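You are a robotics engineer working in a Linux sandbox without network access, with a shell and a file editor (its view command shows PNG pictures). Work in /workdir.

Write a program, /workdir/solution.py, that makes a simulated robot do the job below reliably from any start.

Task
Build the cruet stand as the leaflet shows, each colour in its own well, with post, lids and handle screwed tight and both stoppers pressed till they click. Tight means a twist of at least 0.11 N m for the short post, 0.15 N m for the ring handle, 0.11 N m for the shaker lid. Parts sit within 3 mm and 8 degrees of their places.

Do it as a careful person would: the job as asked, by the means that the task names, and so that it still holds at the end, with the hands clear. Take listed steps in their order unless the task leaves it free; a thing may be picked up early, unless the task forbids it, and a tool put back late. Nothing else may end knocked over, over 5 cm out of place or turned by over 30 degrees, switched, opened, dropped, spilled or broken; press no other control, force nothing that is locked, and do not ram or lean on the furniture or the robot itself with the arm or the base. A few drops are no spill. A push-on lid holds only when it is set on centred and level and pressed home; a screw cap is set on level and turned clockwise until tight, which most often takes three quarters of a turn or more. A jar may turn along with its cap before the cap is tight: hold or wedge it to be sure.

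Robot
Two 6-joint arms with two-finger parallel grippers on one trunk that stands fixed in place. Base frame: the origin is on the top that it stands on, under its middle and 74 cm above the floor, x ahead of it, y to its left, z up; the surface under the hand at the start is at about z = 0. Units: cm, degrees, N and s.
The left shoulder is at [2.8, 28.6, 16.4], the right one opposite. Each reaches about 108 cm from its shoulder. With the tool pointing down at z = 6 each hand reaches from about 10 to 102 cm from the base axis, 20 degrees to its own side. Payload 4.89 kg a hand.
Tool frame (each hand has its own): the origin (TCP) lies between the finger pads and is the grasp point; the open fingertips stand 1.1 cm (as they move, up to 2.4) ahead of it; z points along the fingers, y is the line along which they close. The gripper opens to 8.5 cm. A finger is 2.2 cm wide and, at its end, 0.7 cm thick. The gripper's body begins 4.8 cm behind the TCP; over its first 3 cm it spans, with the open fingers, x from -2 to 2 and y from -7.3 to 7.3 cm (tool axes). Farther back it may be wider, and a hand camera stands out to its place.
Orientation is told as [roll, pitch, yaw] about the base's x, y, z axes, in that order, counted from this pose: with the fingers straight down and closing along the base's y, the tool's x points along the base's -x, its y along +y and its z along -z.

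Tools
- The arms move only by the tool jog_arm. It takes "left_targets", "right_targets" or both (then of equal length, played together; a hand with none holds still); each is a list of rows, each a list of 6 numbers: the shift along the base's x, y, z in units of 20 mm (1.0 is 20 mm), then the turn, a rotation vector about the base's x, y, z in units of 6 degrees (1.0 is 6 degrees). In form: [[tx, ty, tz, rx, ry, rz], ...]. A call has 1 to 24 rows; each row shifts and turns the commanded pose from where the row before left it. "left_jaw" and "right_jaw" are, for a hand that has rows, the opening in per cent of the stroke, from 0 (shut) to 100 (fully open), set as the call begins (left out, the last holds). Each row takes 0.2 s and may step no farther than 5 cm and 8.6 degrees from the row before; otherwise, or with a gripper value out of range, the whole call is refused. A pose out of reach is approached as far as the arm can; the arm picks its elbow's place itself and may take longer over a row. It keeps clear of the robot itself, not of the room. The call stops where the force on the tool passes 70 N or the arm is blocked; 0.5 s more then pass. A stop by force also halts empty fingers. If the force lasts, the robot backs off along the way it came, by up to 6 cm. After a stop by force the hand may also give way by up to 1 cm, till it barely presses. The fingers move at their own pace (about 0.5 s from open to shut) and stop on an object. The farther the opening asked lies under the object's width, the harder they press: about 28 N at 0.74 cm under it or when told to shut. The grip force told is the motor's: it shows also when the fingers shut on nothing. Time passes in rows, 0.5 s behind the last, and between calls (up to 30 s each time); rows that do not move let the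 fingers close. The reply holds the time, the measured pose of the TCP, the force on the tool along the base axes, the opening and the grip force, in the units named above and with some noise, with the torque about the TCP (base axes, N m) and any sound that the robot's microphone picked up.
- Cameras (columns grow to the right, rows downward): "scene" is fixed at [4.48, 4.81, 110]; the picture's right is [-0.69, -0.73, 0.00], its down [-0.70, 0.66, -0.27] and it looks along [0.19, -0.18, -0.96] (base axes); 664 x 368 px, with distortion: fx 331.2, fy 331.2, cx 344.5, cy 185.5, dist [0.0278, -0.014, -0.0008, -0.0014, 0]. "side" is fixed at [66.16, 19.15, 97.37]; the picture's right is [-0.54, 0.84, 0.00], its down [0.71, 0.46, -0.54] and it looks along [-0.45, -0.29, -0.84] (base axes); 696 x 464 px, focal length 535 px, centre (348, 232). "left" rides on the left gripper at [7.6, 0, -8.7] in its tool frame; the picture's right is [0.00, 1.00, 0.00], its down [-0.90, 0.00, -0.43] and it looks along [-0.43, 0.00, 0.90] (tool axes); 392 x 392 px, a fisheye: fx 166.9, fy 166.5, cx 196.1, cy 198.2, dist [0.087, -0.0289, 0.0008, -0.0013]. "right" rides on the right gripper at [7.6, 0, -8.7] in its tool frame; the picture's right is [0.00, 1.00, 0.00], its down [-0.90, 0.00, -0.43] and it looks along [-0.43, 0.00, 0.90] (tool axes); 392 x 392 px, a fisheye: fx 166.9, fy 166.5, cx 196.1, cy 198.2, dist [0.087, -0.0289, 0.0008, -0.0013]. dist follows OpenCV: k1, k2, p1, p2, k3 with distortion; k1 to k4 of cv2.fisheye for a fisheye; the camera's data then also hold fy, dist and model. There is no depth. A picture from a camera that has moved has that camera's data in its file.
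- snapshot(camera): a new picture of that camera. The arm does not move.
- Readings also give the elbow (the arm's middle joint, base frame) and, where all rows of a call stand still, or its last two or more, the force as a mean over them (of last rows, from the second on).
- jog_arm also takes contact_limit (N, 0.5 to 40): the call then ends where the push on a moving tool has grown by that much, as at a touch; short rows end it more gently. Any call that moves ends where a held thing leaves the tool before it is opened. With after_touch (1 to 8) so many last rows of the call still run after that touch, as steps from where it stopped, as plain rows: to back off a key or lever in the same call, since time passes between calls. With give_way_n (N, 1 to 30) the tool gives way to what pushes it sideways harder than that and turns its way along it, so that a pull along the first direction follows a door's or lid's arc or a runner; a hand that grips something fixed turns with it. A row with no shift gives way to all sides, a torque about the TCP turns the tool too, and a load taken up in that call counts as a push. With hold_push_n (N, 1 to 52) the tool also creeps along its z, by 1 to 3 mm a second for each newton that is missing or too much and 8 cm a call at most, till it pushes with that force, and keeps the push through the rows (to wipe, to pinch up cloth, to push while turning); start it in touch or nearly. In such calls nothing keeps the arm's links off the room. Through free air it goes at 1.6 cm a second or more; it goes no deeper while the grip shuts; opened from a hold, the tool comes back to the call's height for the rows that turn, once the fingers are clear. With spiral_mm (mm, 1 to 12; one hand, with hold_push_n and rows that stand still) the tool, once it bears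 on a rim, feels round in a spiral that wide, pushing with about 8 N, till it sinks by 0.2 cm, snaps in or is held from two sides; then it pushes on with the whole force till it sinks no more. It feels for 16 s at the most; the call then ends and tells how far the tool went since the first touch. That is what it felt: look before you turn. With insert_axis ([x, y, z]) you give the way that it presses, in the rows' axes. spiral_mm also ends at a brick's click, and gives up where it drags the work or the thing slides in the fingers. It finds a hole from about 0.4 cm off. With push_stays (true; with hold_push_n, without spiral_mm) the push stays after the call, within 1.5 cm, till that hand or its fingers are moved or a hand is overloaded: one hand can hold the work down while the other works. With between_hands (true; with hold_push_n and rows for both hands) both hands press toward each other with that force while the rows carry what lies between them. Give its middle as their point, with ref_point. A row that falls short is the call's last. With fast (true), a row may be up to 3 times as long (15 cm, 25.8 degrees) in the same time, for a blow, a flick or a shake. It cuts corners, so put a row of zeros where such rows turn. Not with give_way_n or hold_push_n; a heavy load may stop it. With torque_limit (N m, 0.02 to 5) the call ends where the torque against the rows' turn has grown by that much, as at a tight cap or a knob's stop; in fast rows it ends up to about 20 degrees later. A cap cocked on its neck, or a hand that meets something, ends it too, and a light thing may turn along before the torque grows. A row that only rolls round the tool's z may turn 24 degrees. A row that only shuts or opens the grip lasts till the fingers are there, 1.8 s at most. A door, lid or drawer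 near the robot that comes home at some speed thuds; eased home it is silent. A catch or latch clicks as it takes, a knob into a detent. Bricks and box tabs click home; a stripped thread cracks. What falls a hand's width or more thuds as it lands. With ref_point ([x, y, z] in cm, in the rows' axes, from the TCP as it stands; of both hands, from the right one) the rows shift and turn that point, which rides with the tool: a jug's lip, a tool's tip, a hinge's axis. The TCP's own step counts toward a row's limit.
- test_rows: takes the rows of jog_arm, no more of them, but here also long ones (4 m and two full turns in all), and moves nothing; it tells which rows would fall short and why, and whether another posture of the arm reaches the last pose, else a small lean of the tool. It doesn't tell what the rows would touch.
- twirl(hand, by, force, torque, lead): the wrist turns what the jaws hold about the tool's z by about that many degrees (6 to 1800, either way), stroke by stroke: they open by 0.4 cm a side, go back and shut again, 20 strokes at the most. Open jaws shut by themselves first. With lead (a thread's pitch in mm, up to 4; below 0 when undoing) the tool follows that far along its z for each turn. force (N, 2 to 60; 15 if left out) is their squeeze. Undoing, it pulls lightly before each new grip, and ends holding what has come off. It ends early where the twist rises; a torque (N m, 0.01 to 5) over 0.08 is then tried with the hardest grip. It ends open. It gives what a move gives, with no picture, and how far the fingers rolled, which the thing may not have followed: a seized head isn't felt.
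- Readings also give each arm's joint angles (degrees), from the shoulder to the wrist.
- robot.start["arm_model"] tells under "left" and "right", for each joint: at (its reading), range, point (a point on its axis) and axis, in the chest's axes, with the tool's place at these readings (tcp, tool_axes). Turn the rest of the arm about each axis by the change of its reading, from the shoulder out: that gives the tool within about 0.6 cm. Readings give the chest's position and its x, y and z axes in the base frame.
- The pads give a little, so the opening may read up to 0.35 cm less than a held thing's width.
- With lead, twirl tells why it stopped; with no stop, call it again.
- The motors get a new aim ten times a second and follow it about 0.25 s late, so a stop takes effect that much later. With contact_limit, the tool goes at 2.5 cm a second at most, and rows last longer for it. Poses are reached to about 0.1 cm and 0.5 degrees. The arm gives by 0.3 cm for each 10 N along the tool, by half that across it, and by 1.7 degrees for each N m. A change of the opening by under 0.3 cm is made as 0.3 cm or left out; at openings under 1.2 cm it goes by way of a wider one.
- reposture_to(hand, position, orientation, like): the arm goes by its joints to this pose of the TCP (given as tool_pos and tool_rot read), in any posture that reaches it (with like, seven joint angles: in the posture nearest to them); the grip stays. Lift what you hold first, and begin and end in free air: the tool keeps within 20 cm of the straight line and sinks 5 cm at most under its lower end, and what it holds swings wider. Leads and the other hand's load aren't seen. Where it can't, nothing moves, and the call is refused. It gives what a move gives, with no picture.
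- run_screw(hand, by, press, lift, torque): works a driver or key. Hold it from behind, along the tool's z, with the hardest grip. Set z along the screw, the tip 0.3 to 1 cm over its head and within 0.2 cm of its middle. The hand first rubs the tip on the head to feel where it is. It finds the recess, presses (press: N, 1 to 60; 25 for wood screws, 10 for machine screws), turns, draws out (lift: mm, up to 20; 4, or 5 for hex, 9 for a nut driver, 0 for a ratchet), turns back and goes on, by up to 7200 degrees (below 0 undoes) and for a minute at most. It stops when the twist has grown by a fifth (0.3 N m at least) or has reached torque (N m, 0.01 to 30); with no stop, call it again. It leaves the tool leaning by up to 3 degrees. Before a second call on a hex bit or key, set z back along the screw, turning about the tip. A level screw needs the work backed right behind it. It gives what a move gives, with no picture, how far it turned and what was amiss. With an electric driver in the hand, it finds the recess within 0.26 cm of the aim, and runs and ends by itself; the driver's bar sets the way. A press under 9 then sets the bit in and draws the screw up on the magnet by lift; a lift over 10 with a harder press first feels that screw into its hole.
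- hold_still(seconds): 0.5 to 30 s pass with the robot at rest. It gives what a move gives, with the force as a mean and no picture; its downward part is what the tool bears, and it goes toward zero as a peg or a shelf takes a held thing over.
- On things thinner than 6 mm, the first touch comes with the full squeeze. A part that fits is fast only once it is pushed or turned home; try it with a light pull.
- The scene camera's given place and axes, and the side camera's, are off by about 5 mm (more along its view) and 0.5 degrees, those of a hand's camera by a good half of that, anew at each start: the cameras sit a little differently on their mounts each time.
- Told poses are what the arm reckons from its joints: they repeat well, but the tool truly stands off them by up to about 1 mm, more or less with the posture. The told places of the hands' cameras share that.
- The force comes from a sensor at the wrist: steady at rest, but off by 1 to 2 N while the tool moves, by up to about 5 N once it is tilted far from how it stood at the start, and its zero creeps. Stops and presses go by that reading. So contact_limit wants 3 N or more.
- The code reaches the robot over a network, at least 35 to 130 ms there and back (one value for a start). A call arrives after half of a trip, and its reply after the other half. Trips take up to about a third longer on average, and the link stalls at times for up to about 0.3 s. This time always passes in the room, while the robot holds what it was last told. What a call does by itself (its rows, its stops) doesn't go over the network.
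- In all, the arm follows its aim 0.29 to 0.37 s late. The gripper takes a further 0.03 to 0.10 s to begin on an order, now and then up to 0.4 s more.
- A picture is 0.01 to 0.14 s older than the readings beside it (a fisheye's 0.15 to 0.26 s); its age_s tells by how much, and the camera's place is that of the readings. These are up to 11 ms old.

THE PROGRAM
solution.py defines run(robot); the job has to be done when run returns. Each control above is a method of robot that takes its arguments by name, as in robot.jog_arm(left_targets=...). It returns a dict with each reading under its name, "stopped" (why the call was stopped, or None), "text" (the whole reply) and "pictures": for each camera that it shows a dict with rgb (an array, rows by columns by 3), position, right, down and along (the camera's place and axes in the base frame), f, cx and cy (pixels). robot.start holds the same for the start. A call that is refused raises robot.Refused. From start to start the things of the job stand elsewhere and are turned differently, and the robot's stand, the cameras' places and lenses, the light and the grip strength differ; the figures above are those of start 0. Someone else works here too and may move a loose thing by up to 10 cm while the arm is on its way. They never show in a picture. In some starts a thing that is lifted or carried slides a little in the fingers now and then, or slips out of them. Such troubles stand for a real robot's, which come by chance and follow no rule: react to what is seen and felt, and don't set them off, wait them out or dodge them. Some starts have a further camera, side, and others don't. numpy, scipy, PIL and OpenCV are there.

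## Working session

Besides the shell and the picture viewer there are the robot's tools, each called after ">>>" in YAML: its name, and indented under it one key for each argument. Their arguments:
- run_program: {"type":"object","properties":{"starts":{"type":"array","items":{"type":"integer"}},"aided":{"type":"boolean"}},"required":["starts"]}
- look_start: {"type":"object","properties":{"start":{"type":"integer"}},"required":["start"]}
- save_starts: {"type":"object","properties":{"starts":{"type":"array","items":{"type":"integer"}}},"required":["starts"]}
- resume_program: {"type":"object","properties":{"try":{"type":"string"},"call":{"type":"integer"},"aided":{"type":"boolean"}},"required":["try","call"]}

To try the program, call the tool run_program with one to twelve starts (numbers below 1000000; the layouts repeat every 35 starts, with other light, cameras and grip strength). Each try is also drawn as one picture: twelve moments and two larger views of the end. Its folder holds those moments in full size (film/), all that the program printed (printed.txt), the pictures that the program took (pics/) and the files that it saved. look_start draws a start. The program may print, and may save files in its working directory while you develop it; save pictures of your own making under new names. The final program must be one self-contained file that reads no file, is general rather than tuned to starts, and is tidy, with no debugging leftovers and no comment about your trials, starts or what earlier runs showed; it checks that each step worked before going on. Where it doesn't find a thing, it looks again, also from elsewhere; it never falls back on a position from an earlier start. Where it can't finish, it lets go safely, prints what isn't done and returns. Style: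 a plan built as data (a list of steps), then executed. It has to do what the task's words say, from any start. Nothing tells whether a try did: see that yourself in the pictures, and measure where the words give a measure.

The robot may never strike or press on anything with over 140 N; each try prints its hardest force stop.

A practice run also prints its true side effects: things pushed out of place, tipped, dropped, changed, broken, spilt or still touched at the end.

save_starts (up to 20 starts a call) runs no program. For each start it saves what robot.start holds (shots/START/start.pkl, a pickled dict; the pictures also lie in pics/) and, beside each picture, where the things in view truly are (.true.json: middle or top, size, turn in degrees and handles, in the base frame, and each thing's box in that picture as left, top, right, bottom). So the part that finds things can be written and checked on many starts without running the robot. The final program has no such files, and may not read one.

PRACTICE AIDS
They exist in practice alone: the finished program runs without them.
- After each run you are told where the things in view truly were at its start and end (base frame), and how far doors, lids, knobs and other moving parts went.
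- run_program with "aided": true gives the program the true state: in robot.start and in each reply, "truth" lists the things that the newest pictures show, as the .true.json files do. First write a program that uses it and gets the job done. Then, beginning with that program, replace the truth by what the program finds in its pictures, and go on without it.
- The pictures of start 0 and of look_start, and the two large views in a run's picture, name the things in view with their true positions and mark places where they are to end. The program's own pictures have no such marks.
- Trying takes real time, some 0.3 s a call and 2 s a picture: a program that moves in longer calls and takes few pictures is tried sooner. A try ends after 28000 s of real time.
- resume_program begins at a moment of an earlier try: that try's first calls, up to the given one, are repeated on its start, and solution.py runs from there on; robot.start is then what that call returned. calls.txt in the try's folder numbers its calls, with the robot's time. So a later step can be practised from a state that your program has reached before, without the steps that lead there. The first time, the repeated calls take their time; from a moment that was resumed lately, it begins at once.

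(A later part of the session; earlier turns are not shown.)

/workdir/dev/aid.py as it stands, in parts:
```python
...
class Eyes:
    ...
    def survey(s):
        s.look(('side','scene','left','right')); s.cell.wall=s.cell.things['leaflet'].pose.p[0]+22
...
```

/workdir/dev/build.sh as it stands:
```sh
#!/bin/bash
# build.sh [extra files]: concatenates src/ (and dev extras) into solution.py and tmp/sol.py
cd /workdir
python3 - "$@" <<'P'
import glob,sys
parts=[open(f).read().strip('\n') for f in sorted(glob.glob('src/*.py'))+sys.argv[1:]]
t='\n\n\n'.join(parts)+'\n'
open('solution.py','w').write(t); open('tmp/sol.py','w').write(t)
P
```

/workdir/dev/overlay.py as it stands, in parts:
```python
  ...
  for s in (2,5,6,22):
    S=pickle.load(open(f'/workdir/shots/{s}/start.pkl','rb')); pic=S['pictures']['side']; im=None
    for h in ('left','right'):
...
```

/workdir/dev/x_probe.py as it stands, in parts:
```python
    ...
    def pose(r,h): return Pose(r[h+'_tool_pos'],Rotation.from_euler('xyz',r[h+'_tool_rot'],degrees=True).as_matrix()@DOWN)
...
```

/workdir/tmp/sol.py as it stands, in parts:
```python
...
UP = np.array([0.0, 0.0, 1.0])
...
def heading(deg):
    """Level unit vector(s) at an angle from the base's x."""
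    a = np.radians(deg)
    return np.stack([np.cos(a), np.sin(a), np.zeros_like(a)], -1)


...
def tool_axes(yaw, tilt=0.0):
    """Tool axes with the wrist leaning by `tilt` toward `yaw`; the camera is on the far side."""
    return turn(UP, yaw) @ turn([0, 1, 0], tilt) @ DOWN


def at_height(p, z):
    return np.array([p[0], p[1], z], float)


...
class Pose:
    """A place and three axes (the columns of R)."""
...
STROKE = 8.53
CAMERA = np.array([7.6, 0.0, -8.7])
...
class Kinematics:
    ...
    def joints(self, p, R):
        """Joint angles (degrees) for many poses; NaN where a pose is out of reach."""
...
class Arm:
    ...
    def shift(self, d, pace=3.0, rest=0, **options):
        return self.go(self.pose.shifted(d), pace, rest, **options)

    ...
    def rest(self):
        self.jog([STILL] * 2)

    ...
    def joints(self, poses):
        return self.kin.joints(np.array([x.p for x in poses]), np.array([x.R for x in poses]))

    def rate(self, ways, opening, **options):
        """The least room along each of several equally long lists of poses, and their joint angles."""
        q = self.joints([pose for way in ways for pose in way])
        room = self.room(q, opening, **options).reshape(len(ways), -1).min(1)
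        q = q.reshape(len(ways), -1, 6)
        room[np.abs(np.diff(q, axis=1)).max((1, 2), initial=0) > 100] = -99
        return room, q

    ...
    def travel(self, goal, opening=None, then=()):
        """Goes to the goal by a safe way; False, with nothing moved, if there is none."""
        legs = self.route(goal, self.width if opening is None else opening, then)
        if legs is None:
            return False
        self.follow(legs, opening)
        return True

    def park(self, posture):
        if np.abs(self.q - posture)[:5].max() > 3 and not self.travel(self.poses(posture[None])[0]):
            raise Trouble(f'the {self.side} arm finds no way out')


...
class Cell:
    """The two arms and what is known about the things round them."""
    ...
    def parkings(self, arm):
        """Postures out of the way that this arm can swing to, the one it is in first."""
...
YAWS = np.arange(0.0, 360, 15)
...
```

>>> resume_program:
  try: "026_start0"
  call: 644
  aided: true

```text
start 0: the program ran to its end; ended at 702 s after 58 calls; force stops 0; side effects: cruet handle is still touched; picture: runs/027_start0/film.png
truly, at the start (base frame, cm): cruet stand foot middle [32.1, -7.8, 1.6], turned -88.0 degrees; guard plate middle [33.3, -38.1, 0.9], turned 91.0 degrees; oil cruet middle [26.3, -52.3, 5.9], turned -41.0 degrees; vinegar cruet middle [18.0, 11.3, 5.9], turned -11.0 degrees; salt shaker middle [43.6, -21.8, 3.5], turned 21.0 degrees; pepper shaker middle [49.0, 5.9, 3.5], turned -46.0 degrees; toothpick cup middle [11.5, -24.4, 3.1], turned -57.0 degrees; short post middle [19.1, -9.9, 0.9], turned -156.0 degrees; ring handle middle [34.3, 7.9, 0.6], turned 60.0 degrees; shaker lid middle [42.2, -6.1, 0.9], turned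 79.0 degrees; shaker lid middle [42.7, 1.4, 0.9], turned -152.0 degrees; cruet stopper middle [47.8, -6.2, 1.3], turned -176.0 degrees; cruet stopper middle [18.7, 2.6, 1.3], turned 33.0 degrees; leaflet middle [64.4, -3.1, 13.3], turned -87.0 degrees; parts block middle [43.0, 18.5, 1.2], turned -90.0 degrees
truly, at the end (base frame, cm): cruet stand foot middle [31.8, -7.8, 1.6], turned -88.0 degrees; guard plate middle [31.8, -7.8, 5.5], turned -86.0 degrees; oil cruet middle [33.8, -2.4, 7.1], turned -41.0 degrees; vinegar cruet middle [34.3, -13.0, 7.1], turned -11.0 degrees; salt shaker middle [28.1, -4.8, 4.8], turned 23.0 degrees; pepper shaker middle [28.5, -11.2, 4.7], turned -44.0 degrees; toothpick cup middle [35.9, -7.6, 4.3], turned -55.0 degrees; ring handle middle [31.8, -7.8, 13.7], turned -73.0 degrees; shaker lid middle [42.2, -6.1, 0.9], turned 79.0 degrees; shaker lid middle [42.7, 1.4, 0.9], turned -152.0 degrees; cruet stopper middle [47.8, -6.2, 1.3], turned -176.0 degrees; cruet stopper middle [18.7, 2.6, 1.3], turned 33.0 degrees; parts block middle [43.0, 18.5, 1.2], turned -90.0 degrees; leaflet middle [64.4, -3.1, 13.3], turned -87.0 degrees
 left [31.8  -7.83 18.88] F [-0.3  0.1  0.7] T [-0.03  0.01  0.03] w 0.72 q6 -24.9
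 18.88 Fz 0.7 Tz 0.03 w 0.72 q6 -24.9 13.7 -73.0 0 ft -88.0 -88.0 []
  more 18.88 Fz 0.3 Tz 0.18 w 0.72 q6 -26.5 13.7 -75.0 0 ft -88.0 -88.0 []
  more 18.88 Fz 0.4 Tz 0.23 w 0.72 q6 -28.4 13.7 -77.0 0 ft -88.0 -88.0 []
  more 18.88 Fz 0.6 Tz 0.26 w 0.72 q6 -30.4 13.7 -79.0 0 ft -88.0 -88.0 []
  more 18.88 Fz 0.5 Tz 0.27 w 0.72 q6 -32.4 13.7 -81.0 0 ft -88.0 -88.0 []
  more 18.88 Fz 0.4 Tz 0.34 w 0.72 q6 -34.4 13.7 -82.0 0 ft -88.0 -88.0 []
  more 18.88 Fz 0.2 Tz 0.31 w 0.72 q6 -36.3 13.7 -84.0 0 ft -88.0 -88.0 []
  more 18.88 Fz 0.7 Tz 0.32 w 0.72 q6 -38.4 13.7 -86.0 0 ft -88.0 -88.0 []
  more 18.88 Fz 0.7 Tz 0.34 w 0.72 q6 -40.5 13.7 -88.0 0 ft -88.0 -88.0 []
press 18.88 Fz 7.5 Tz 0.26 w 0.72 q6 -40.6 13.6 -89.0 0 ft -88.0 -88.0 []
  more 18.88 Fz 7.3 Tz 0.37 w 0.72 q6 -42.1 13.6 -90.0 0 ft -88.0 -88.0 []
  more 18.88 Fz 7.0 Tz 0.39 w 0.72 q6 -44.0 13.6 -92.0 0 ft -88.0 -88.0 []
  more 18.88 Fz 7.5 Tz 0.42 w 0.72 q6 -46.0 13.6 -94.0 0 ft -88.0 -88.0 []
  more 18.88 Fz 7.4 Tz 0.46 w 0.72 q6 -48.1 13.6 -96.0 0 ft -88.0 -88.0 []
  more 18.88 Fz 6.9 Tz 0.47 w 0.76 q6 -49.8 13.6 -97.0 0 ft -88.0 -88.0 []
  more 18.88 Fz 7.1 Tz 0.5 w 0.76 q6 -51.9 13.6 -98.0 0 ft -88.0 -89.0 []
end 18.87 Fz -0.1 Tz -0.01 w 5.76 q6 -51.9 13.7 -98.0 0 ft -88.0 -88.0 []
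  back 18.87 Fz 7.0 Tz -0.06 w 0.68 q6 -50.2 13.6 -99.0 0 ft -88.0 -88.0 []
  back 18.87 Fz 7.7 Tz -0.29 w 0.72 q6 -47.5 13.6 -97.0 0 ft -88.0 -87.0 []
  back 18.87 Fz 7.3 Tz -0.42 w 0.72 q6 -44.8 13.6 -95.0 0 ft -88.0 -86.0 []
  back 18.86 Fz 7.6 Tz -0.41 w 0.72 q6 -41.6 13.7 -91.0 0 ft -88.0 -86.0 []
  back 18.86 Fz 7.4 Tz -0.4 w 0.72 q6 -38.7 13.7 -88.0 0 ft -88.0 -86.0 []
  back 18.86 Fz 7.1 Tz -0.32 w 0.72 q6 -35.6 13.7 -85.0 0 ft -88.0 -86.0 []
  back 18.86 Fz 7.1 Tz -0.3 w 0.72 q6 -32.7 13.7 -82.0 0 ft -88.0 -86.0 []
  back 18.86 Fz 7.4 Tz -0.26 w 0.72 q6 -29.6 13.7 -79.0 0 ft -88.0 -86.0 []
  back 18.86 Fz 7.2 Tz -0.23 w 0.72 q6 -26.4 13.7 -76.0 0 ft -88.0 -86.0 []
  back 18.86 Fz 7.4 Tz -0.21 w 0.72 q6 -23.6 13.7 -73.0 0 ft -88.0 -86.0 []
```

```bash
cd /workdir
cat > dev/x_collect.py <<'E'
def run(robot):
    import pickle
    c=Cell(robot); E=Eyes(c); T=c.things; out={'start':{k:v for k,v in robot.start.items() if k!='pictures'},'scene':robot.start['pictures']['scene'],'shots':[]}
    def snap(arm,tag):
        arm.rest(); r=robot.snapshot(camera=arm.side)
        out['shots'].append(dict(tag=tag,side=arm.side,pic=r['pictures'][arm.side],truth=r['truth'],q={a.side:a.q for a in c.arms},w=arm.width))
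    def view(arm,x,y):
        poses=[Pose(np.array([x,y,41.])-R@CAMERA,R) for R in (tool_axes(yaw,t) for t in (25,10) for yaw in YAWS)]
        room,q=arm.rate([[p] for p in poses],STROKE,cruising=True)
        cost=np.abs(q[:,0]-arm.q).sum(1)+np.repeat([0,80],len(YAWS))
        for i in [i for i in np.argsort(cost) if room[i]>.3][:3]:
            if arm.travel(poses[i]): snap(arm,'survey'); return
        print('no view',arm.side,x,y)
    for a in c.arms: a.shift(UP*max(1,34-a.pose.p[2]))
    for a in c.arms:
        psi=a.q[0]; m=a.kin.mirror
        for r in (46,20):
            p=at_height(a.kin.base+(heading(psi)*r+heading(psi+90)*a.kin.side)*m,33)
            if a.travel(Pose(p,tool_axes(psi*m[1],25))): snap(a,'first')
            else: print('no first',a.side,r)
    E.survey()
    for a in c.arms:
        a.other.park(c.parkings(a.other)[0]); s=-a.kin.mirror[1]
        for x,y in ((26,52),(50,38),(44,10),(22,10),(6,20)): view(a,x,y*s)
        for name,qs in (('foot',(-135,-45,45,135)),('plate',(135,-45))):
            p=at_height(T[name].pose.p,16); psi=a.joints([Pose(p,tool_axes(0))])[0,0]
            for q6 in qs:
                if a.travel(Pose(p,tool_axes((psi-q6)*a.kin.mirror[1]))): snap(a,name)
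                else: print('no',name,a.side,q6)
    pickle.dump(out,open('data.pkl','wb'))
E
dev/build.sh dev/aid.py dev/x_collect.py
```

```text
(no output)
```

>>> run_program:
  starts: [36,37,39,41,43,45,57,66]
  aided: true

```text
start 36: the program crashed; ended at 16 s after 22 calls; force stops 0; side effects: none; picture: runs/028_start36/film.png
truly, at the start (base frame, cm): cruet stand foot middle [38.4, 2.7, 1.6], turned 112.0 degrees; guard plate middle [49.1, -25.8, 0.9], turned -97.0 degrees; oil cruet middle [19.4, -20.9, 2.5], turned -62.0 degrees; vinegar cruet middle [39.4, 37.3, 5.9], turned 160.0 degrees; salt shaker middle [46.0, -39.7, 3.5], turned -66.0 degrees; pepper shaker middle [28.2, 23.0, 3.5], turned 134.0 degrees; toothpick cup middle [36.5, -19.3, 3.1], turned -113.0 degrees; short post middle [20.3, -16.9, 0.9], turned 102.0 degrees; ring handle middle [14.1, 16.7, 0.6], turned 8.0 degrees; shaker lid middle [19.5, -40.3, 0.9], turned -77.0 degrees; shaker lid middle [47.1, 35.7, 0.9], turned -179.0 degrees; cruet stopper middle [21.6, 32.2, 1.3], turned -135.0 degrees; cruet stopper middle [25.0, 2.0, 1.3], turned -180.0 degrees; parts block middle [48.0, 23.5, 1.2], turned -90.0 degrees; leaflet middle [68.9, -0.5, 13.3], turned -90.0 degrees
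truly, at the end (base frame, cm): cruet stand foot middle [38.4, 2.7, 1.6], turned 112.0 degrees; guard plate middle [49.1, -25.8, 0.9], turned -97.0 degrees; oil cruet middle [19.4, -20.9, 2.5], turned -62.0 degrees; vinegar cruet middle [39.4, 37.3, 5.9], turned 160.0 degrees; salt shaker middle [46.0, -39.7, 3.5], turned -66.0 degrees; pepper shaker middle [28.2, 23.0, 3.5], turned 134.0 degrees; toothpick cup middle [36.5, -19.3, 3.1], turned -113.0 degrees; short post middle [20.3, -16.9, 0.9], turned 102.0 degrees; ring handle middle [14.1, 16.7, 0.6], turned 8.0 degrees; shaker lid middle [19.5, -40.3, 0.9], turned -77.0 degrees; shaker lid middle [47.1, 35.7, 0.9], turned -179.0 degrees; cruet stopper middle [21.6, 32.2, 1.3], turned -135.0 degrees; cruet stopper middle [25.0, 2.0, 1.3], turned -180.0 degrees; parts block middle [48.0, 23.5, 1.2], turned -90.0 degrees
Traceback (most recent call last):
  File "solution.py", line 868, in run
    E.survey()
    ~~~~~~~~^^
  File "solution.py", line 838, in survey
    s.look(('side','scene','left','right')); s.cell.wall=s.cell.things['leaflet'].pose.p[0]+22
                                                         ^^^^^^^^^^^^^^^^^^^^^^^^^^^^^^^
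AttributeError: 'NoneType' object has no attribute 'p'

start 37: the program crashed; ended at 18 s after 22 calls; force stops 0; side effects: none; picture: runs/028_start37/film.png
truly, at the start (base frame, cm): cruet stand foot middle [22.8, -5.0, 1.6], turned 121.0 degrees; guard plate middle [47.9, -14.5, 0.9], turned -98.0 degrees; oil cruet middle [22.4, -30.4, 5.9], turned 117.0 degrees; vinegar cruet middle [37.3, 22.7, 5.9], turned 136.0 degrees; salt shaker middle [36.0, -27.8, 3.5], turned -171.0 degrees; pepper shaker middle [28.8, 21.3, 3.5], turned 154.0 degrees; toothpick cup middle [26.2, -37.1, 3.1], turned 20.0 degrees; short post middle [36.0, -16.7, 0.9], turned 7.0 degrees; ring handle middle [51.4, 6.1, 0.6], turned 173.0 degrees; shaker lid middle [44.9, -35.6, 0.9], turned -69.0 degrees; shaker lid middle [11.3, 27.0, 0.9], turned -179.0 degrees; cruet stopper middle [44.7, 3.4, 1.3], turned -105.0 degrees; cruet stopper middle [51.7, 10.8, 1.3], turned -3.0 degrees; leaflet middle [70.8, -0.7, 13.3], turned -92.0 degrees; parts block middle [48.0, 23.5, 1.2], turned -90.0 degrees
truly, at the end (base frame, cm): cruet stand foot middle [22.8, -5.0, 1.6], turned 121.0 degrees; guard plate middle [47.9, -14.5, 0.9], turned -98.0 degrees; oil cruet middle [22.4, -30.4, 5.9], turned 117.0 degrees; vinegar cruet middle [37.3, 22.7, 5.9], turned 136.0 degrees; salt shaker middle [36.0, -27.8, 3.5], turned -171.0 degrees; pepper shaker middle [28.8, 21.3, 3.5], turned 154.0 degrees; toothpick cup middle [26.2, -37.1, 3.1], turned 20.0 degrees; short post middle [36.0, -16.7, 0.9], turned 7.0 degrees; ring handle middle [51.4, 6.1, 0.6], turned 173.0 degrees; shaker lid middle [44.9, -35.6, 0.9], turned -69.0 degrees; shaker lid middle [11.3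, 27.0, 0.9], turned -179.0 degrees; cruet stopper middle [44.7, 3.4, 1.3], turned -105.0 degrees; cruet stopper middle [51.7, 10.8, 1.3], turned -3.0 degrees; parts block middle [48.0, 23.5, 1.2], turned -90.0 degrees
Traceback (most recent call last):
  File "solution.py", line 868, in run
    E.survey()
    ~~~~~~~~^^
  File "solution.py", line 838, in survey
    s.look(('side','scene','left','right')); s.cell.wall=s.cell.things['leaflet'].pose.p[0]+22
                                                         ^^^^^^^^^^^^^^^^^^^^^^^^^^^^^^^
AttributeError: 'NoneType' object has no attribute 'p'

start 39: the program crashed; ended at 18 s after 22 calls; force stops 0; side effects: none; picture: runs/028_start39/film.png
truly, at the start (base frame, cm): cruet stand foot middle [35.0, -5.5, 1.6], turned -90.0 degrees; guard plate middle [48.0, -34.0, 0.9], turned -114.0 degrees; oil cruet middle [17.3, -47.1, 5.9], turned 102.0 degrees; vinegar cruet middle [23.1, 32.5, 5.9], turned 20.0 degrees; salt shaker middle [41.5, -18.7, 3.5], turned -111.0 degrees; pepper shaker middle [46.8, 33.9, 3.5], turned 100.0 degrees; toothpick cup middle [27.0, -52.0, 3.1], turned 9.0 degrees; short post middle [28.8, 5.7, 0.9], turned -170.0 degrees; ring handle middle [49.8, -7.1, 0.6], turned -40.0 degrees; shaker lid middle [31.5, -21.1, 0.9], turned -77.0 degrees; shaker lid middle [36.1, 14.2, 0.9], turned -58.0 degrees; cruet stopper middle [18.1, 13.4, 1.3], turned -51.0 degrees; cruet stopper middle [45.0, 2.3, 1.3], turned 148.0 degrees; leaflet middle [69.0, -4.9, 13.3], turned -89.0 degrees; parts block middle [48.0, 18.5, 1.2], turned -90.0 degrees
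truly, at the end (base frame, cm): cruet stand foot middle [35.0, -5.5, 1.6], turned -90.0 degrees; guard plate middle [48.0, -34.0, 0.9], turned -114.0 degrees; oil cruet middle [17.3, -47.1, 5.9], turned 102.0 degrees; vinegar cruet middle [23.1, 32.5, 5.9], turned 20.0 degrees; salt shaker middle [41.5, -18.7, 3.5], turned -111.0 degrees; pepper shaker middle [46.8, 33.9, 3.5], turned 100.0 degrees; toothpick cup middle [27.0, -52.0, 3.1], turned 9.0 degrees; short post middle [28.8, 5.7, 0.9], turned -170.0 degrees; ring handle middle [49.8, -7.1, 0.6], turned -40.0 degrees; shaker lid middle [31.5, -21.1, 0.9], turned -77.0 degrees; shaker lid middle [36.1, 14.2, 0.9], turned -58.0 degrees; cruet stopper middle [18.1, 13.4, 1.3], turned -51.0 degrees; cruet stopper middle [45.0, 2.3, 1.3], turned 148.0 degrees; parts block middle [48.0, 18.5, 1.2], turned -90.0 degrees
Traceback (most recent call last):
  File "solution.py", line 868, in run
    E.survey()
    ~~~~~~~~^^
  File "solution.py", line 838, in survey
    s.look(('side','scene','left','right')); s.cell.wall=s.cell.things['leaflet'].pose.p[0]+22
                                                         ^^^^^^^^^^^^^^^^^^^^^^^^^^^^^^^
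AttributeError: 'NoneType' object has no attribute 'p'

start 41: the program ran to its end; ended at 136 s after 118 calls; force stops 0; side effects: none; picture: runs/028_start41/film.png
truly, at the start (base frame, cm): cruet stand foot middle [21.6, 8.3, 1.6], turned -78.0 degrees; guard plate middle [35.9, -19.1, 0.9], turned 153.0 degrees; oil cruet middle [-5.0, -19.5, 2.5], turned 43.0 degrees; vinegar cruet middle [36.5, 21.0, 5.9], turned -19.0 degrees; salt shaker middle [-4.3, -10.0, 3.5], turned 137.0 degrees; pepper shaker middle [35.3, 28.8, 3.5], turned 128.0 degrees; toothpick cup middle [16.5, -11.4, 3.1], turned -10.0 degrees; short post middle [36.1, 12.7, 0.9], turned 48.0 degrees; ring handle middle [3.3, 21.4, 0.6], turned 105.0 degrees; shaker lid middle [19.4, -40.8, 0.9], turned -136.0 degrees; shaker lid middle [6.1, 11.9, 0.9], turned -34.0 degrees; cruet stopper middle [36.5, 4.2, 1.3], turned 12.0 degrees; cruet stopper middle [29.4, 47.3, 1.2], turned -22.0 degrees; leaflet middle [54.4, 14.0, 13.3], turned -90.0 degrees
truly, at the end (base frame, cm): cruet stand foot middle [21.6, 8.3, 1.6], turned -78.0 degrees; guard plate middle [35.9, -19.1, 0.9], turned 153.0 degrees; oil cruet middle [-5.0, -19.5, 2.5], turned 43.0 degrees; vinegar cruet middle [36.5, 21.0, 5.9], turned -19.0 degrees; salt shaker middle [-4.3, -10.0, 3.5], turned 137.0 degrees; pepper shaker middle [35.3, 28.8, 3.5], turned 128.0 degrees; toothpick cup middle [16.5, -11.4, 3.1], turned -10.0 degrees; short post middle [36.1, 12.7, 0.9], turned 48.0 degrees; ring handle middle [3.3, 21.4, 0.6], turned 105.0 degrees; shaker lid middle [19.4, -40.8, 0.9], turned -136.0 degrees; shaker lid middle [6.1, 11.9, 0.9], turned -34.0 degrees; cruet stopper middle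 [36.5, 4.2, 1.3], turned 12.0 degrees; cruet stopper middle [29.4, 47.3, 1.2], turned -22.0 degrees; leaflet middle [54.4, 14.0, 13.3], turned -90.0 degrees

start 43: the program crashed; ended at 17 s after 22 calls; force stops 0; side effects: none; picture: runs/028_start43/film.png
truly, at the start (base frame, cm): cruet stand foot middle [37.0, -0.5, 1.6], turned -84.0 degrees; guard plate middle [58.7, -27.0, 0.9], turned 3.0 degrees; oil cruet middle [22.8, -21.4, 5.9], turned -99.0 degrees; vinegar cruet middle [13.6, 25.1, 5.9], turned -166.0 degrees; salt shaker middle [22.1, -5.8, 3.5], turned -112.0 degrees; pepper shaker middle [19.5, 16.3, 3.5], turned -54.0 degrees; toothpick cup middle [53.5, -1.8, 3.1], turned 17.0 degrees; short post middle [24.4, 29.1, 0.9], turned 33.0 degrees; ring handle middle [34.4, 16.7, 0.6], turned 116.0 degrees; shaker lid middle [18.3, -35.7, 0.9], turned -68.0 degrees; shaker lid middle [36.4, 26.4, 0.9], turned 54.0 degrees; cruet stopper middle [57.3, 32.8, 1.3], turned 53.0 degrees; cruet stopper middle [41.1, 33.4, 1.3], turned 100.0 degrees; parts block middle [48.0, 23.5, 1.2], turned -90.0 degrees; leaflet middle [68.7, 6.1, 13.3], turned -90.0 degrees
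truly, at the end (base frame, cm): cruet stand foot middle [37.0, -0.5, 1.6], turned -84.0 degrees; guard plate middle [58.7, -27.0, 0.9], turned 3.0 degrees; oil cruet middle [22.8, -21.4, 5.9], turned -99.0 degrees; vinegar cruet middle [13.6, 25.1, 5.9], turned -166.0 degrees; salt shaker middle [22.1, -5.8, 3.5], turned -112.0 degrees; pepper shaker middle [19.5, 16.3, 3.5], turned -54.0 degrees; toothpick cup middle [53.5, -1.8, 3.1], turned 17.0 degrees; short post middle [24.4, 29.1, 0.9], turned 33.0 degrees; ring handle middle [34.4, 16.7, 0.6], turned 116.0 degrees; shaker lid middle [18.3, -35.7, 0.9], turned -68.0 degrees; shaker lid middle [36.4, 26.4, 0.9], turned 54.0 degrees; cruet stopper middle [57.3, 32.8, 1.3], turned 53.0 degrees; cruet stopper middle [41.1, 33.4, 1.3], turned 100.0 degrees; parts block middle [48.0, 23.5, 1.2], turned -90.0 degrees
Traceback (most recent call last):
  File "solution.py", line 868, in run
    E.survey()
    ~~~~~~~~^^
  File "solution.py", line 838, in survey
    s.look(('side','scene','left','right')); s.cell.wall=s.cell.things['leaflet'].pose.p[0]+22
                                                         ^^^^^^^^^^^^^^^^^^^^^^^^^^^^^^^
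AttributeError: 'NoneType' object has no attribute 'p'

start 45: the program crashed; ended at 14 s after 18 calls; force stops 0; side effects: none; picture: runs/028_start45/film.png
truly, at the start (base frame, cm): cruet stand foot middle [37.4, 12.7, 1.6], turned 157.0 degrees; guard plate middle [58.1, -18.3, 0.9], turned -92.0 degrees; oil cruet middle [22.3, -30.8, 2.5], turned -97.0 degrees; vinegar cruet middle [26.2, 36.2, 5.9], turned -162.0 degrees; salt shaker middle [40.4, -16.5, 3.5], turned 95.0 degrees; pepper shaker middle [21.8, 4.0, 3.5], turned -159.0 degrees; toothpick cup middle [45.8, -20.5, 3.1], turned 73.0 degrees; short post middle [35.4, 31.4, 0.9], turned 150.0 degrees; ring handle middle [55.1, 35.0, 0.6], turned -171.0 degrees; shaker lid middle [20.9, -7.6, 0.9], turned -7.0 degrees; shaker lid middle [41.7, 30.6, 0.9], turned 96.0 degrees; cruet stopper middle [21.8, 28.5, 1.3], turned 2.0 degrees; cruet stopper middle [20.6, 16.2, 1.3], turned 176.0 degrees; parts block middle [48.0, 33.5, 1.2], turned -90.0 degrees; leaflet middle [70.8, 13.5, 13.3], turned -89.0 degrees
truly, at the end (base frame, cm): cruet stand foot middle [37.4, 12.7, 1.6], turned 157.0 degrees; guard plate middle [58.1, -18.3, 0.9], turned -92.0 degrees; oil cruet middle [22.3, -30.8, 2.5], turned -97.0 degrees; vinegar cruet middle [26.2, 36.2, 5.9], turned -162.0 degrees; salt shaker middle [40.4, -16.5, 3.5], turned 95.0 degrees; pepper shaker middle [21.8, 4.0, 3.5], turned -159.0 degrees; toothpick cup middle [45.8, -20.5, 3.1], turned 73.0 degrees; short post middle [35.4, 31.4, 0.9], turned 150.0 degrees; ring handle middle [55.1, 35.0, 0.6], turned -171.0 degrees; shaker lid middle [20.9, -7.6, 0.9], turned -7.0 degrees; shaker lid middle [41.7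, 30.6, 0.9], turned 96.0 degrees; cruet stopper middle [21.8, 28.5, 1.3], turned 2.0 degrees; cruet stopper middle [20.6, 16.2, 1.3], turned 176.0 degrees; parts block middle [48.0, 33.5, 1.2], turned -90.0 degrees
no first left 46
Traceback (most recent call last):
  File "solution.py", line 868, in run
    E.survey()
    ~~~~~~~~^^
  File "solution.py", line 838, in survey
    s.look(('side','scene','left','right')); s.cell.wall=s.cell.things['leaflet'].pose.p[0]+22
                                                         ^^^^^^^^^^^^^^^^^^^^^^^^^^^^^^^
AttributeError: 'NoneType' object has no attribute 'p'

start 57: the program crashed; ended at 18 s after 22 calls; force stops 0; side effects: none; picture: runs/028_start57/film.png
truly, at the start (base frame, cm): cruet stand foot middle [32.5, 7.9, 1.6], turned 81.0 degrees; guard plate middle [41.2, -30.4, 0.9], turned 30.0 degrees; oil cruet middle [38.3, -19.2, 2.5], turned 96.0 degrees; vinegar cruet middle [44.8, 20.8, 5.9], turned -164.0 degrees; salt shaker middle [40.2, -10.3, 1.7], turned -47.0 degrees; pepper shaker middle [5.7, 29.6, 3.5], turned -170.0 degrees; toothpick cup middle [15.3, 5.7, 3.1], turned 58.0 degrees; short post middle [22.3, 36.1, 0.9], turned -171.0 degrees; ring handle middle [21.9, 28.5, 0.6], turned -134.0 degrees; shaker lid middle [26.5, -7.1, 0.9], turned 112.0 degrees; shaker lid middle [34.4, 51.2, 0.9], turned 78.0 degrees; cruet stopper middle [14.9, 30.4, 1.3], turned 116.0 degrees; cruet stopper middle [25.7, 41.6, 1.3], turned -102.0 degrees; leaflet middle [62.1, 13.1, 13.3], turned -81.0 degrees; filter rod middle [17.6, 103.5, 7.5], turned -90.0 degrees
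truly, at the end (base frame, cm): cruet stand foot middle [32.5, 7.9, 1.6], turned 81.0 degrees; guard plate middle [41.2, -30.4, 0.9], turned 30.0 degrees; oil cruet middle [38.3, -19.2, 2.5], turned 96.0 degrees; vinegar cruet middle [44.8, 20.8, 5.9], turned -164.0 degrees; salt shaker middle [40.2, -10.3, 1.7], turned -47.0 degrees; pepper shaker middle [5.7, 29.6, 3.5], turned -170.0 degrees; toothpick cup middle [15.3, 5.7, 3.1], turned 58.0 degrees; short post middle [22.3, 36.1, 0.9], turned -171.0 degrees; ring handle middle [21.9, 28.5, 0.6], turned -134.0 degrees; shaker lid middle [26.5, -7.1, 0.9], turned 112.0 degrees; shaker lid middle [34.4, 51.2, 0.9], turned 78.0 degrees; cruet stopper middle [14.9, 30.4, 1.3], turned 116.0 degrees; cruet stopper middle [25.7, 41.6, 1.3], turned -102.0 degrees; parts block middle [43.0, 33.5, 1.2], turned -90.0 degrees
Traceback (most recent call last):
  File "solution.py", line 868, in run
    E.survey()
    ~~~~~~~~^^
  File "solution.py", line 838, in survey
    s.look(('side','scene','left','right')); s.cell.wall=s.cell.things['leaflet'].pose.p[0]+22
                                                         ^^^^^^^^^^^^^^^^^^^^^^^^^^^^^^^
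AttributeError: 'NoneType' object has no attribute 'p'

start 66: the program crashed; ended at 14 s after 18 calls; force stops 0; side effects: none; picture: runs/028_start66/film.png
truly, at the start (base frame, cm): cruet stand foot middle [29.3, 5.1, 1.6], turned -89.0 degrees; guard plate middle [38.4, -16.2, 0.9], turned 137.0 degrees; oil cruet middle [21.8, -32.8, 5.9], turned -118.0 degrees; vinegar cruet middle [35.9, 28.7, 5.9], turned 84.0 degrees; salt shaker middle [32.6, -31.2, 3.5], turned -16.0 degrees; pepper shaker middle [12.2, 7.2, 3.5], turned -58.0 degrees; toothpick cup middle [18.5, 0.2, 3.1], turned -136.0 degrees; short post middle [40.2, 6.2, 0.9], turned -55.0 degrees; ring handle middle [53.9, 35.6, 0.6], turned -15.0 degrees; shaker lid middle [9.0, -28.8, 0.9], turned 180.0 degrees; shaker lid middle [18.7, 12.5, 0.9], turned 78.0 degrees; cruet stopper middle [13.5, 30.3, 1.3], turned -29.0 degrees; cruet stopper middle [19.2, 38.2, 1.3], turned 112.0 degrees; parts block middle [43.0, 28.5, 1.2], turned -90.0 degrees; leaflet middle [63.2, 2.8, 13.3], turned -86.0 degrees
truly, at the end (base frame, cm): cruet stand foot middle [29.3, 5.1, 1.6], turned -89.0 degrees; guard plate middle [38.4, -16.2, 0.9], turned 137.0 degrees; oil cruet middle [21.8, -32.8, 5.9], turned -118.0 degrees; vinegar cruet middle [35.9, 28.7, 5.9], turned 84.0 degrees; salt shaker middle [32.6, -31.2, 3.5], turned -16.0 degrees; pepper shaker middle [12.2, 7.2, 3.5], turned -58.0 degrees; toothpick cup middle [18.5, 0.2, 3.1], turned -136.0 degrees; short post middle [40.2, 6.2, 0.9], turned -55.0 degrees; ring handle middle [53.9, 35.6, 0.6], turned -15.0 degrees; shaker lid middle [9.0, -28.8, 0.9], turned 180.0 degrees; shaker lid middle [18.7, 12.5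, 0.9], turned 78.0 degrees; cruet stopper middle [13.5, 30.3, 1.3], turned -29.0 degrees; cruet stopper middle [19.2, 38.2, 1.3], turned 112.0 degrees; parts block middle [43.0, 28.5, 1.2], turned -90.0 degrees
no first left 46
Traceback (most recent call last):
  File "solution.py", line 868, in run
    E.survey()
    ~~~~~~~~^^
  File "solution.py", line 838, in survey
    s.look(('side','scene','left','right')); s.cell.wall=s.cell.things['leaflet'].pose.p[0]+22
                                                         ^^^^^^^^^^^^^^^^^^^^^^^^^^^^^^^
AttributeError: 'NoneType' object has no attribute 'p'
```

```bash
cd /workdir && ls -la . src dev && wc -l src/*.py dev/*.py
```

```text
.:
total 84
drwxr-xr-x  9 agent agent  4096 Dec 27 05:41 .
drwxr-xr-x 22 root  root   4096 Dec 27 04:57 ..
drwxr-xr-x  2 agent agent  4096 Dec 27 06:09 dev
drwxr-xr-x  2 agent agent  4096 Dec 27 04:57 pics
drwxr-xr-x 35 agent agent  4096 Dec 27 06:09 runs
drwxr-xr-x 42 agent agent  4096 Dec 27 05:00 shots
-rw-r--r--  1 agent agent 41088 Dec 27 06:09 solution.py
drwxr-xr-x  2 agent agent  4096 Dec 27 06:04 src
drwxr-xr-x  3 agent agent  4096 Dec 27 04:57 start0
drwxr-xr-x  2 agent agent  4096 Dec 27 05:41 tmp

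dev:
total 84
drwxr-xr-x 2 agent agent 4096 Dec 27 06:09 .
drwxr-xr-x 9 agent agent 4096 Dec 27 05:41 ..
-rw-r--r-- 1 agent agent 2255 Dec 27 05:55 aid.py
-rw-r--r-- 1 agent agent 1365 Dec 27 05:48 an_probe.py
-rw-r--r-- 1 agent agent 1103 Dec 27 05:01 base0.py
-rwxr-xr-x 1 agent agent  337 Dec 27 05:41 build.sh
-rw-r--r-- 1 agent agent 1367 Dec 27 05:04 cam.py
-rw-r--r-- 1 agent agent 4209 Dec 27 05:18 exp0.py
-rwxr-xr-x 1 agent agent  254 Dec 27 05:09 last.sh
-rw-r--r-- 1 agent agent  800 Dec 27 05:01 mont.py
-rw-r--r-- 1 agent agent 1925 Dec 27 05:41 overlay.py
-rw-r--r-- 1 agent agent  250 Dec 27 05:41 pics.py
-rw-r--r-- 1 agent agent 1300 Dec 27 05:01 plot_layouts.py
-rw-r--r-- 1 agent agent  244 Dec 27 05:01 truth.py
-rw-r--r-- 1 agent agent 1501 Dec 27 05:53 x1.py
-rw-r--r-- 1 agent agent  963 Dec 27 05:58 x2.py
-rw-r--r-- 1 agent agent 1366 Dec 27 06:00 x3.py
-rw-r--r-- 1 agent agent  889 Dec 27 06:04 x4.py
-rw-r--r-- 1 agent agent 1739 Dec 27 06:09 x_collect.py
-rw-r--r-- 1 agent agent 1611 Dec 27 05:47 x_probe.py

src:
total 60
drwxr-xr-x 2 agent agent 4096 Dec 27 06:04 .
drwxr-xr-x 9 agent agent 4096 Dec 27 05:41 ..
-rw-r--r-- 1 agent agent  258 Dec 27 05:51 00_head.py
-rw-r--r-- 1 agent agent 4230 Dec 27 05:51 10_geometry.py
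-rw-r--r-- 1 agent agent 5585 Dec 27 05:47 20_robot.py
-rw-r--r-- 1 agent agent 4014 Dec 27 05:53 30_parts.py
-rw-r--r-- 1 agent agent 9756 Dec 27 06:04 50_arm.py
-rw-r--r-- 1 agent agent 3467 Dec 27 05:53 60_cell.py
-rw-r--r-- 1 agent agent 9768 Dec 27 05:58 80_skills.py
    9 src/00_head.py
  125 src/10_geometry.py
  110 src/20_robot.py
   88 src/30_parts.py
  203 src/50_arm.py
   63 src/60_cell.py
  193 src/80_skills.py
   40 dev/aid.py
   19 dev/an_probe.py
   22 dev/base0.py
   27 dev/cam.py
   73 dev/exp0.py
   16 dev/mont.py
   36 dev/overlay.py
    6 dev/pics.py
   25 dev/plot_layouts.py
    7 dev/truth.py
   22 dev/x1.py
   12 dev/x2.py
   20 dev/x3.py
   12 dev/x4.py
   30 dev/x_collect.py
   29 dev/x_probe.py
 1187 total
```

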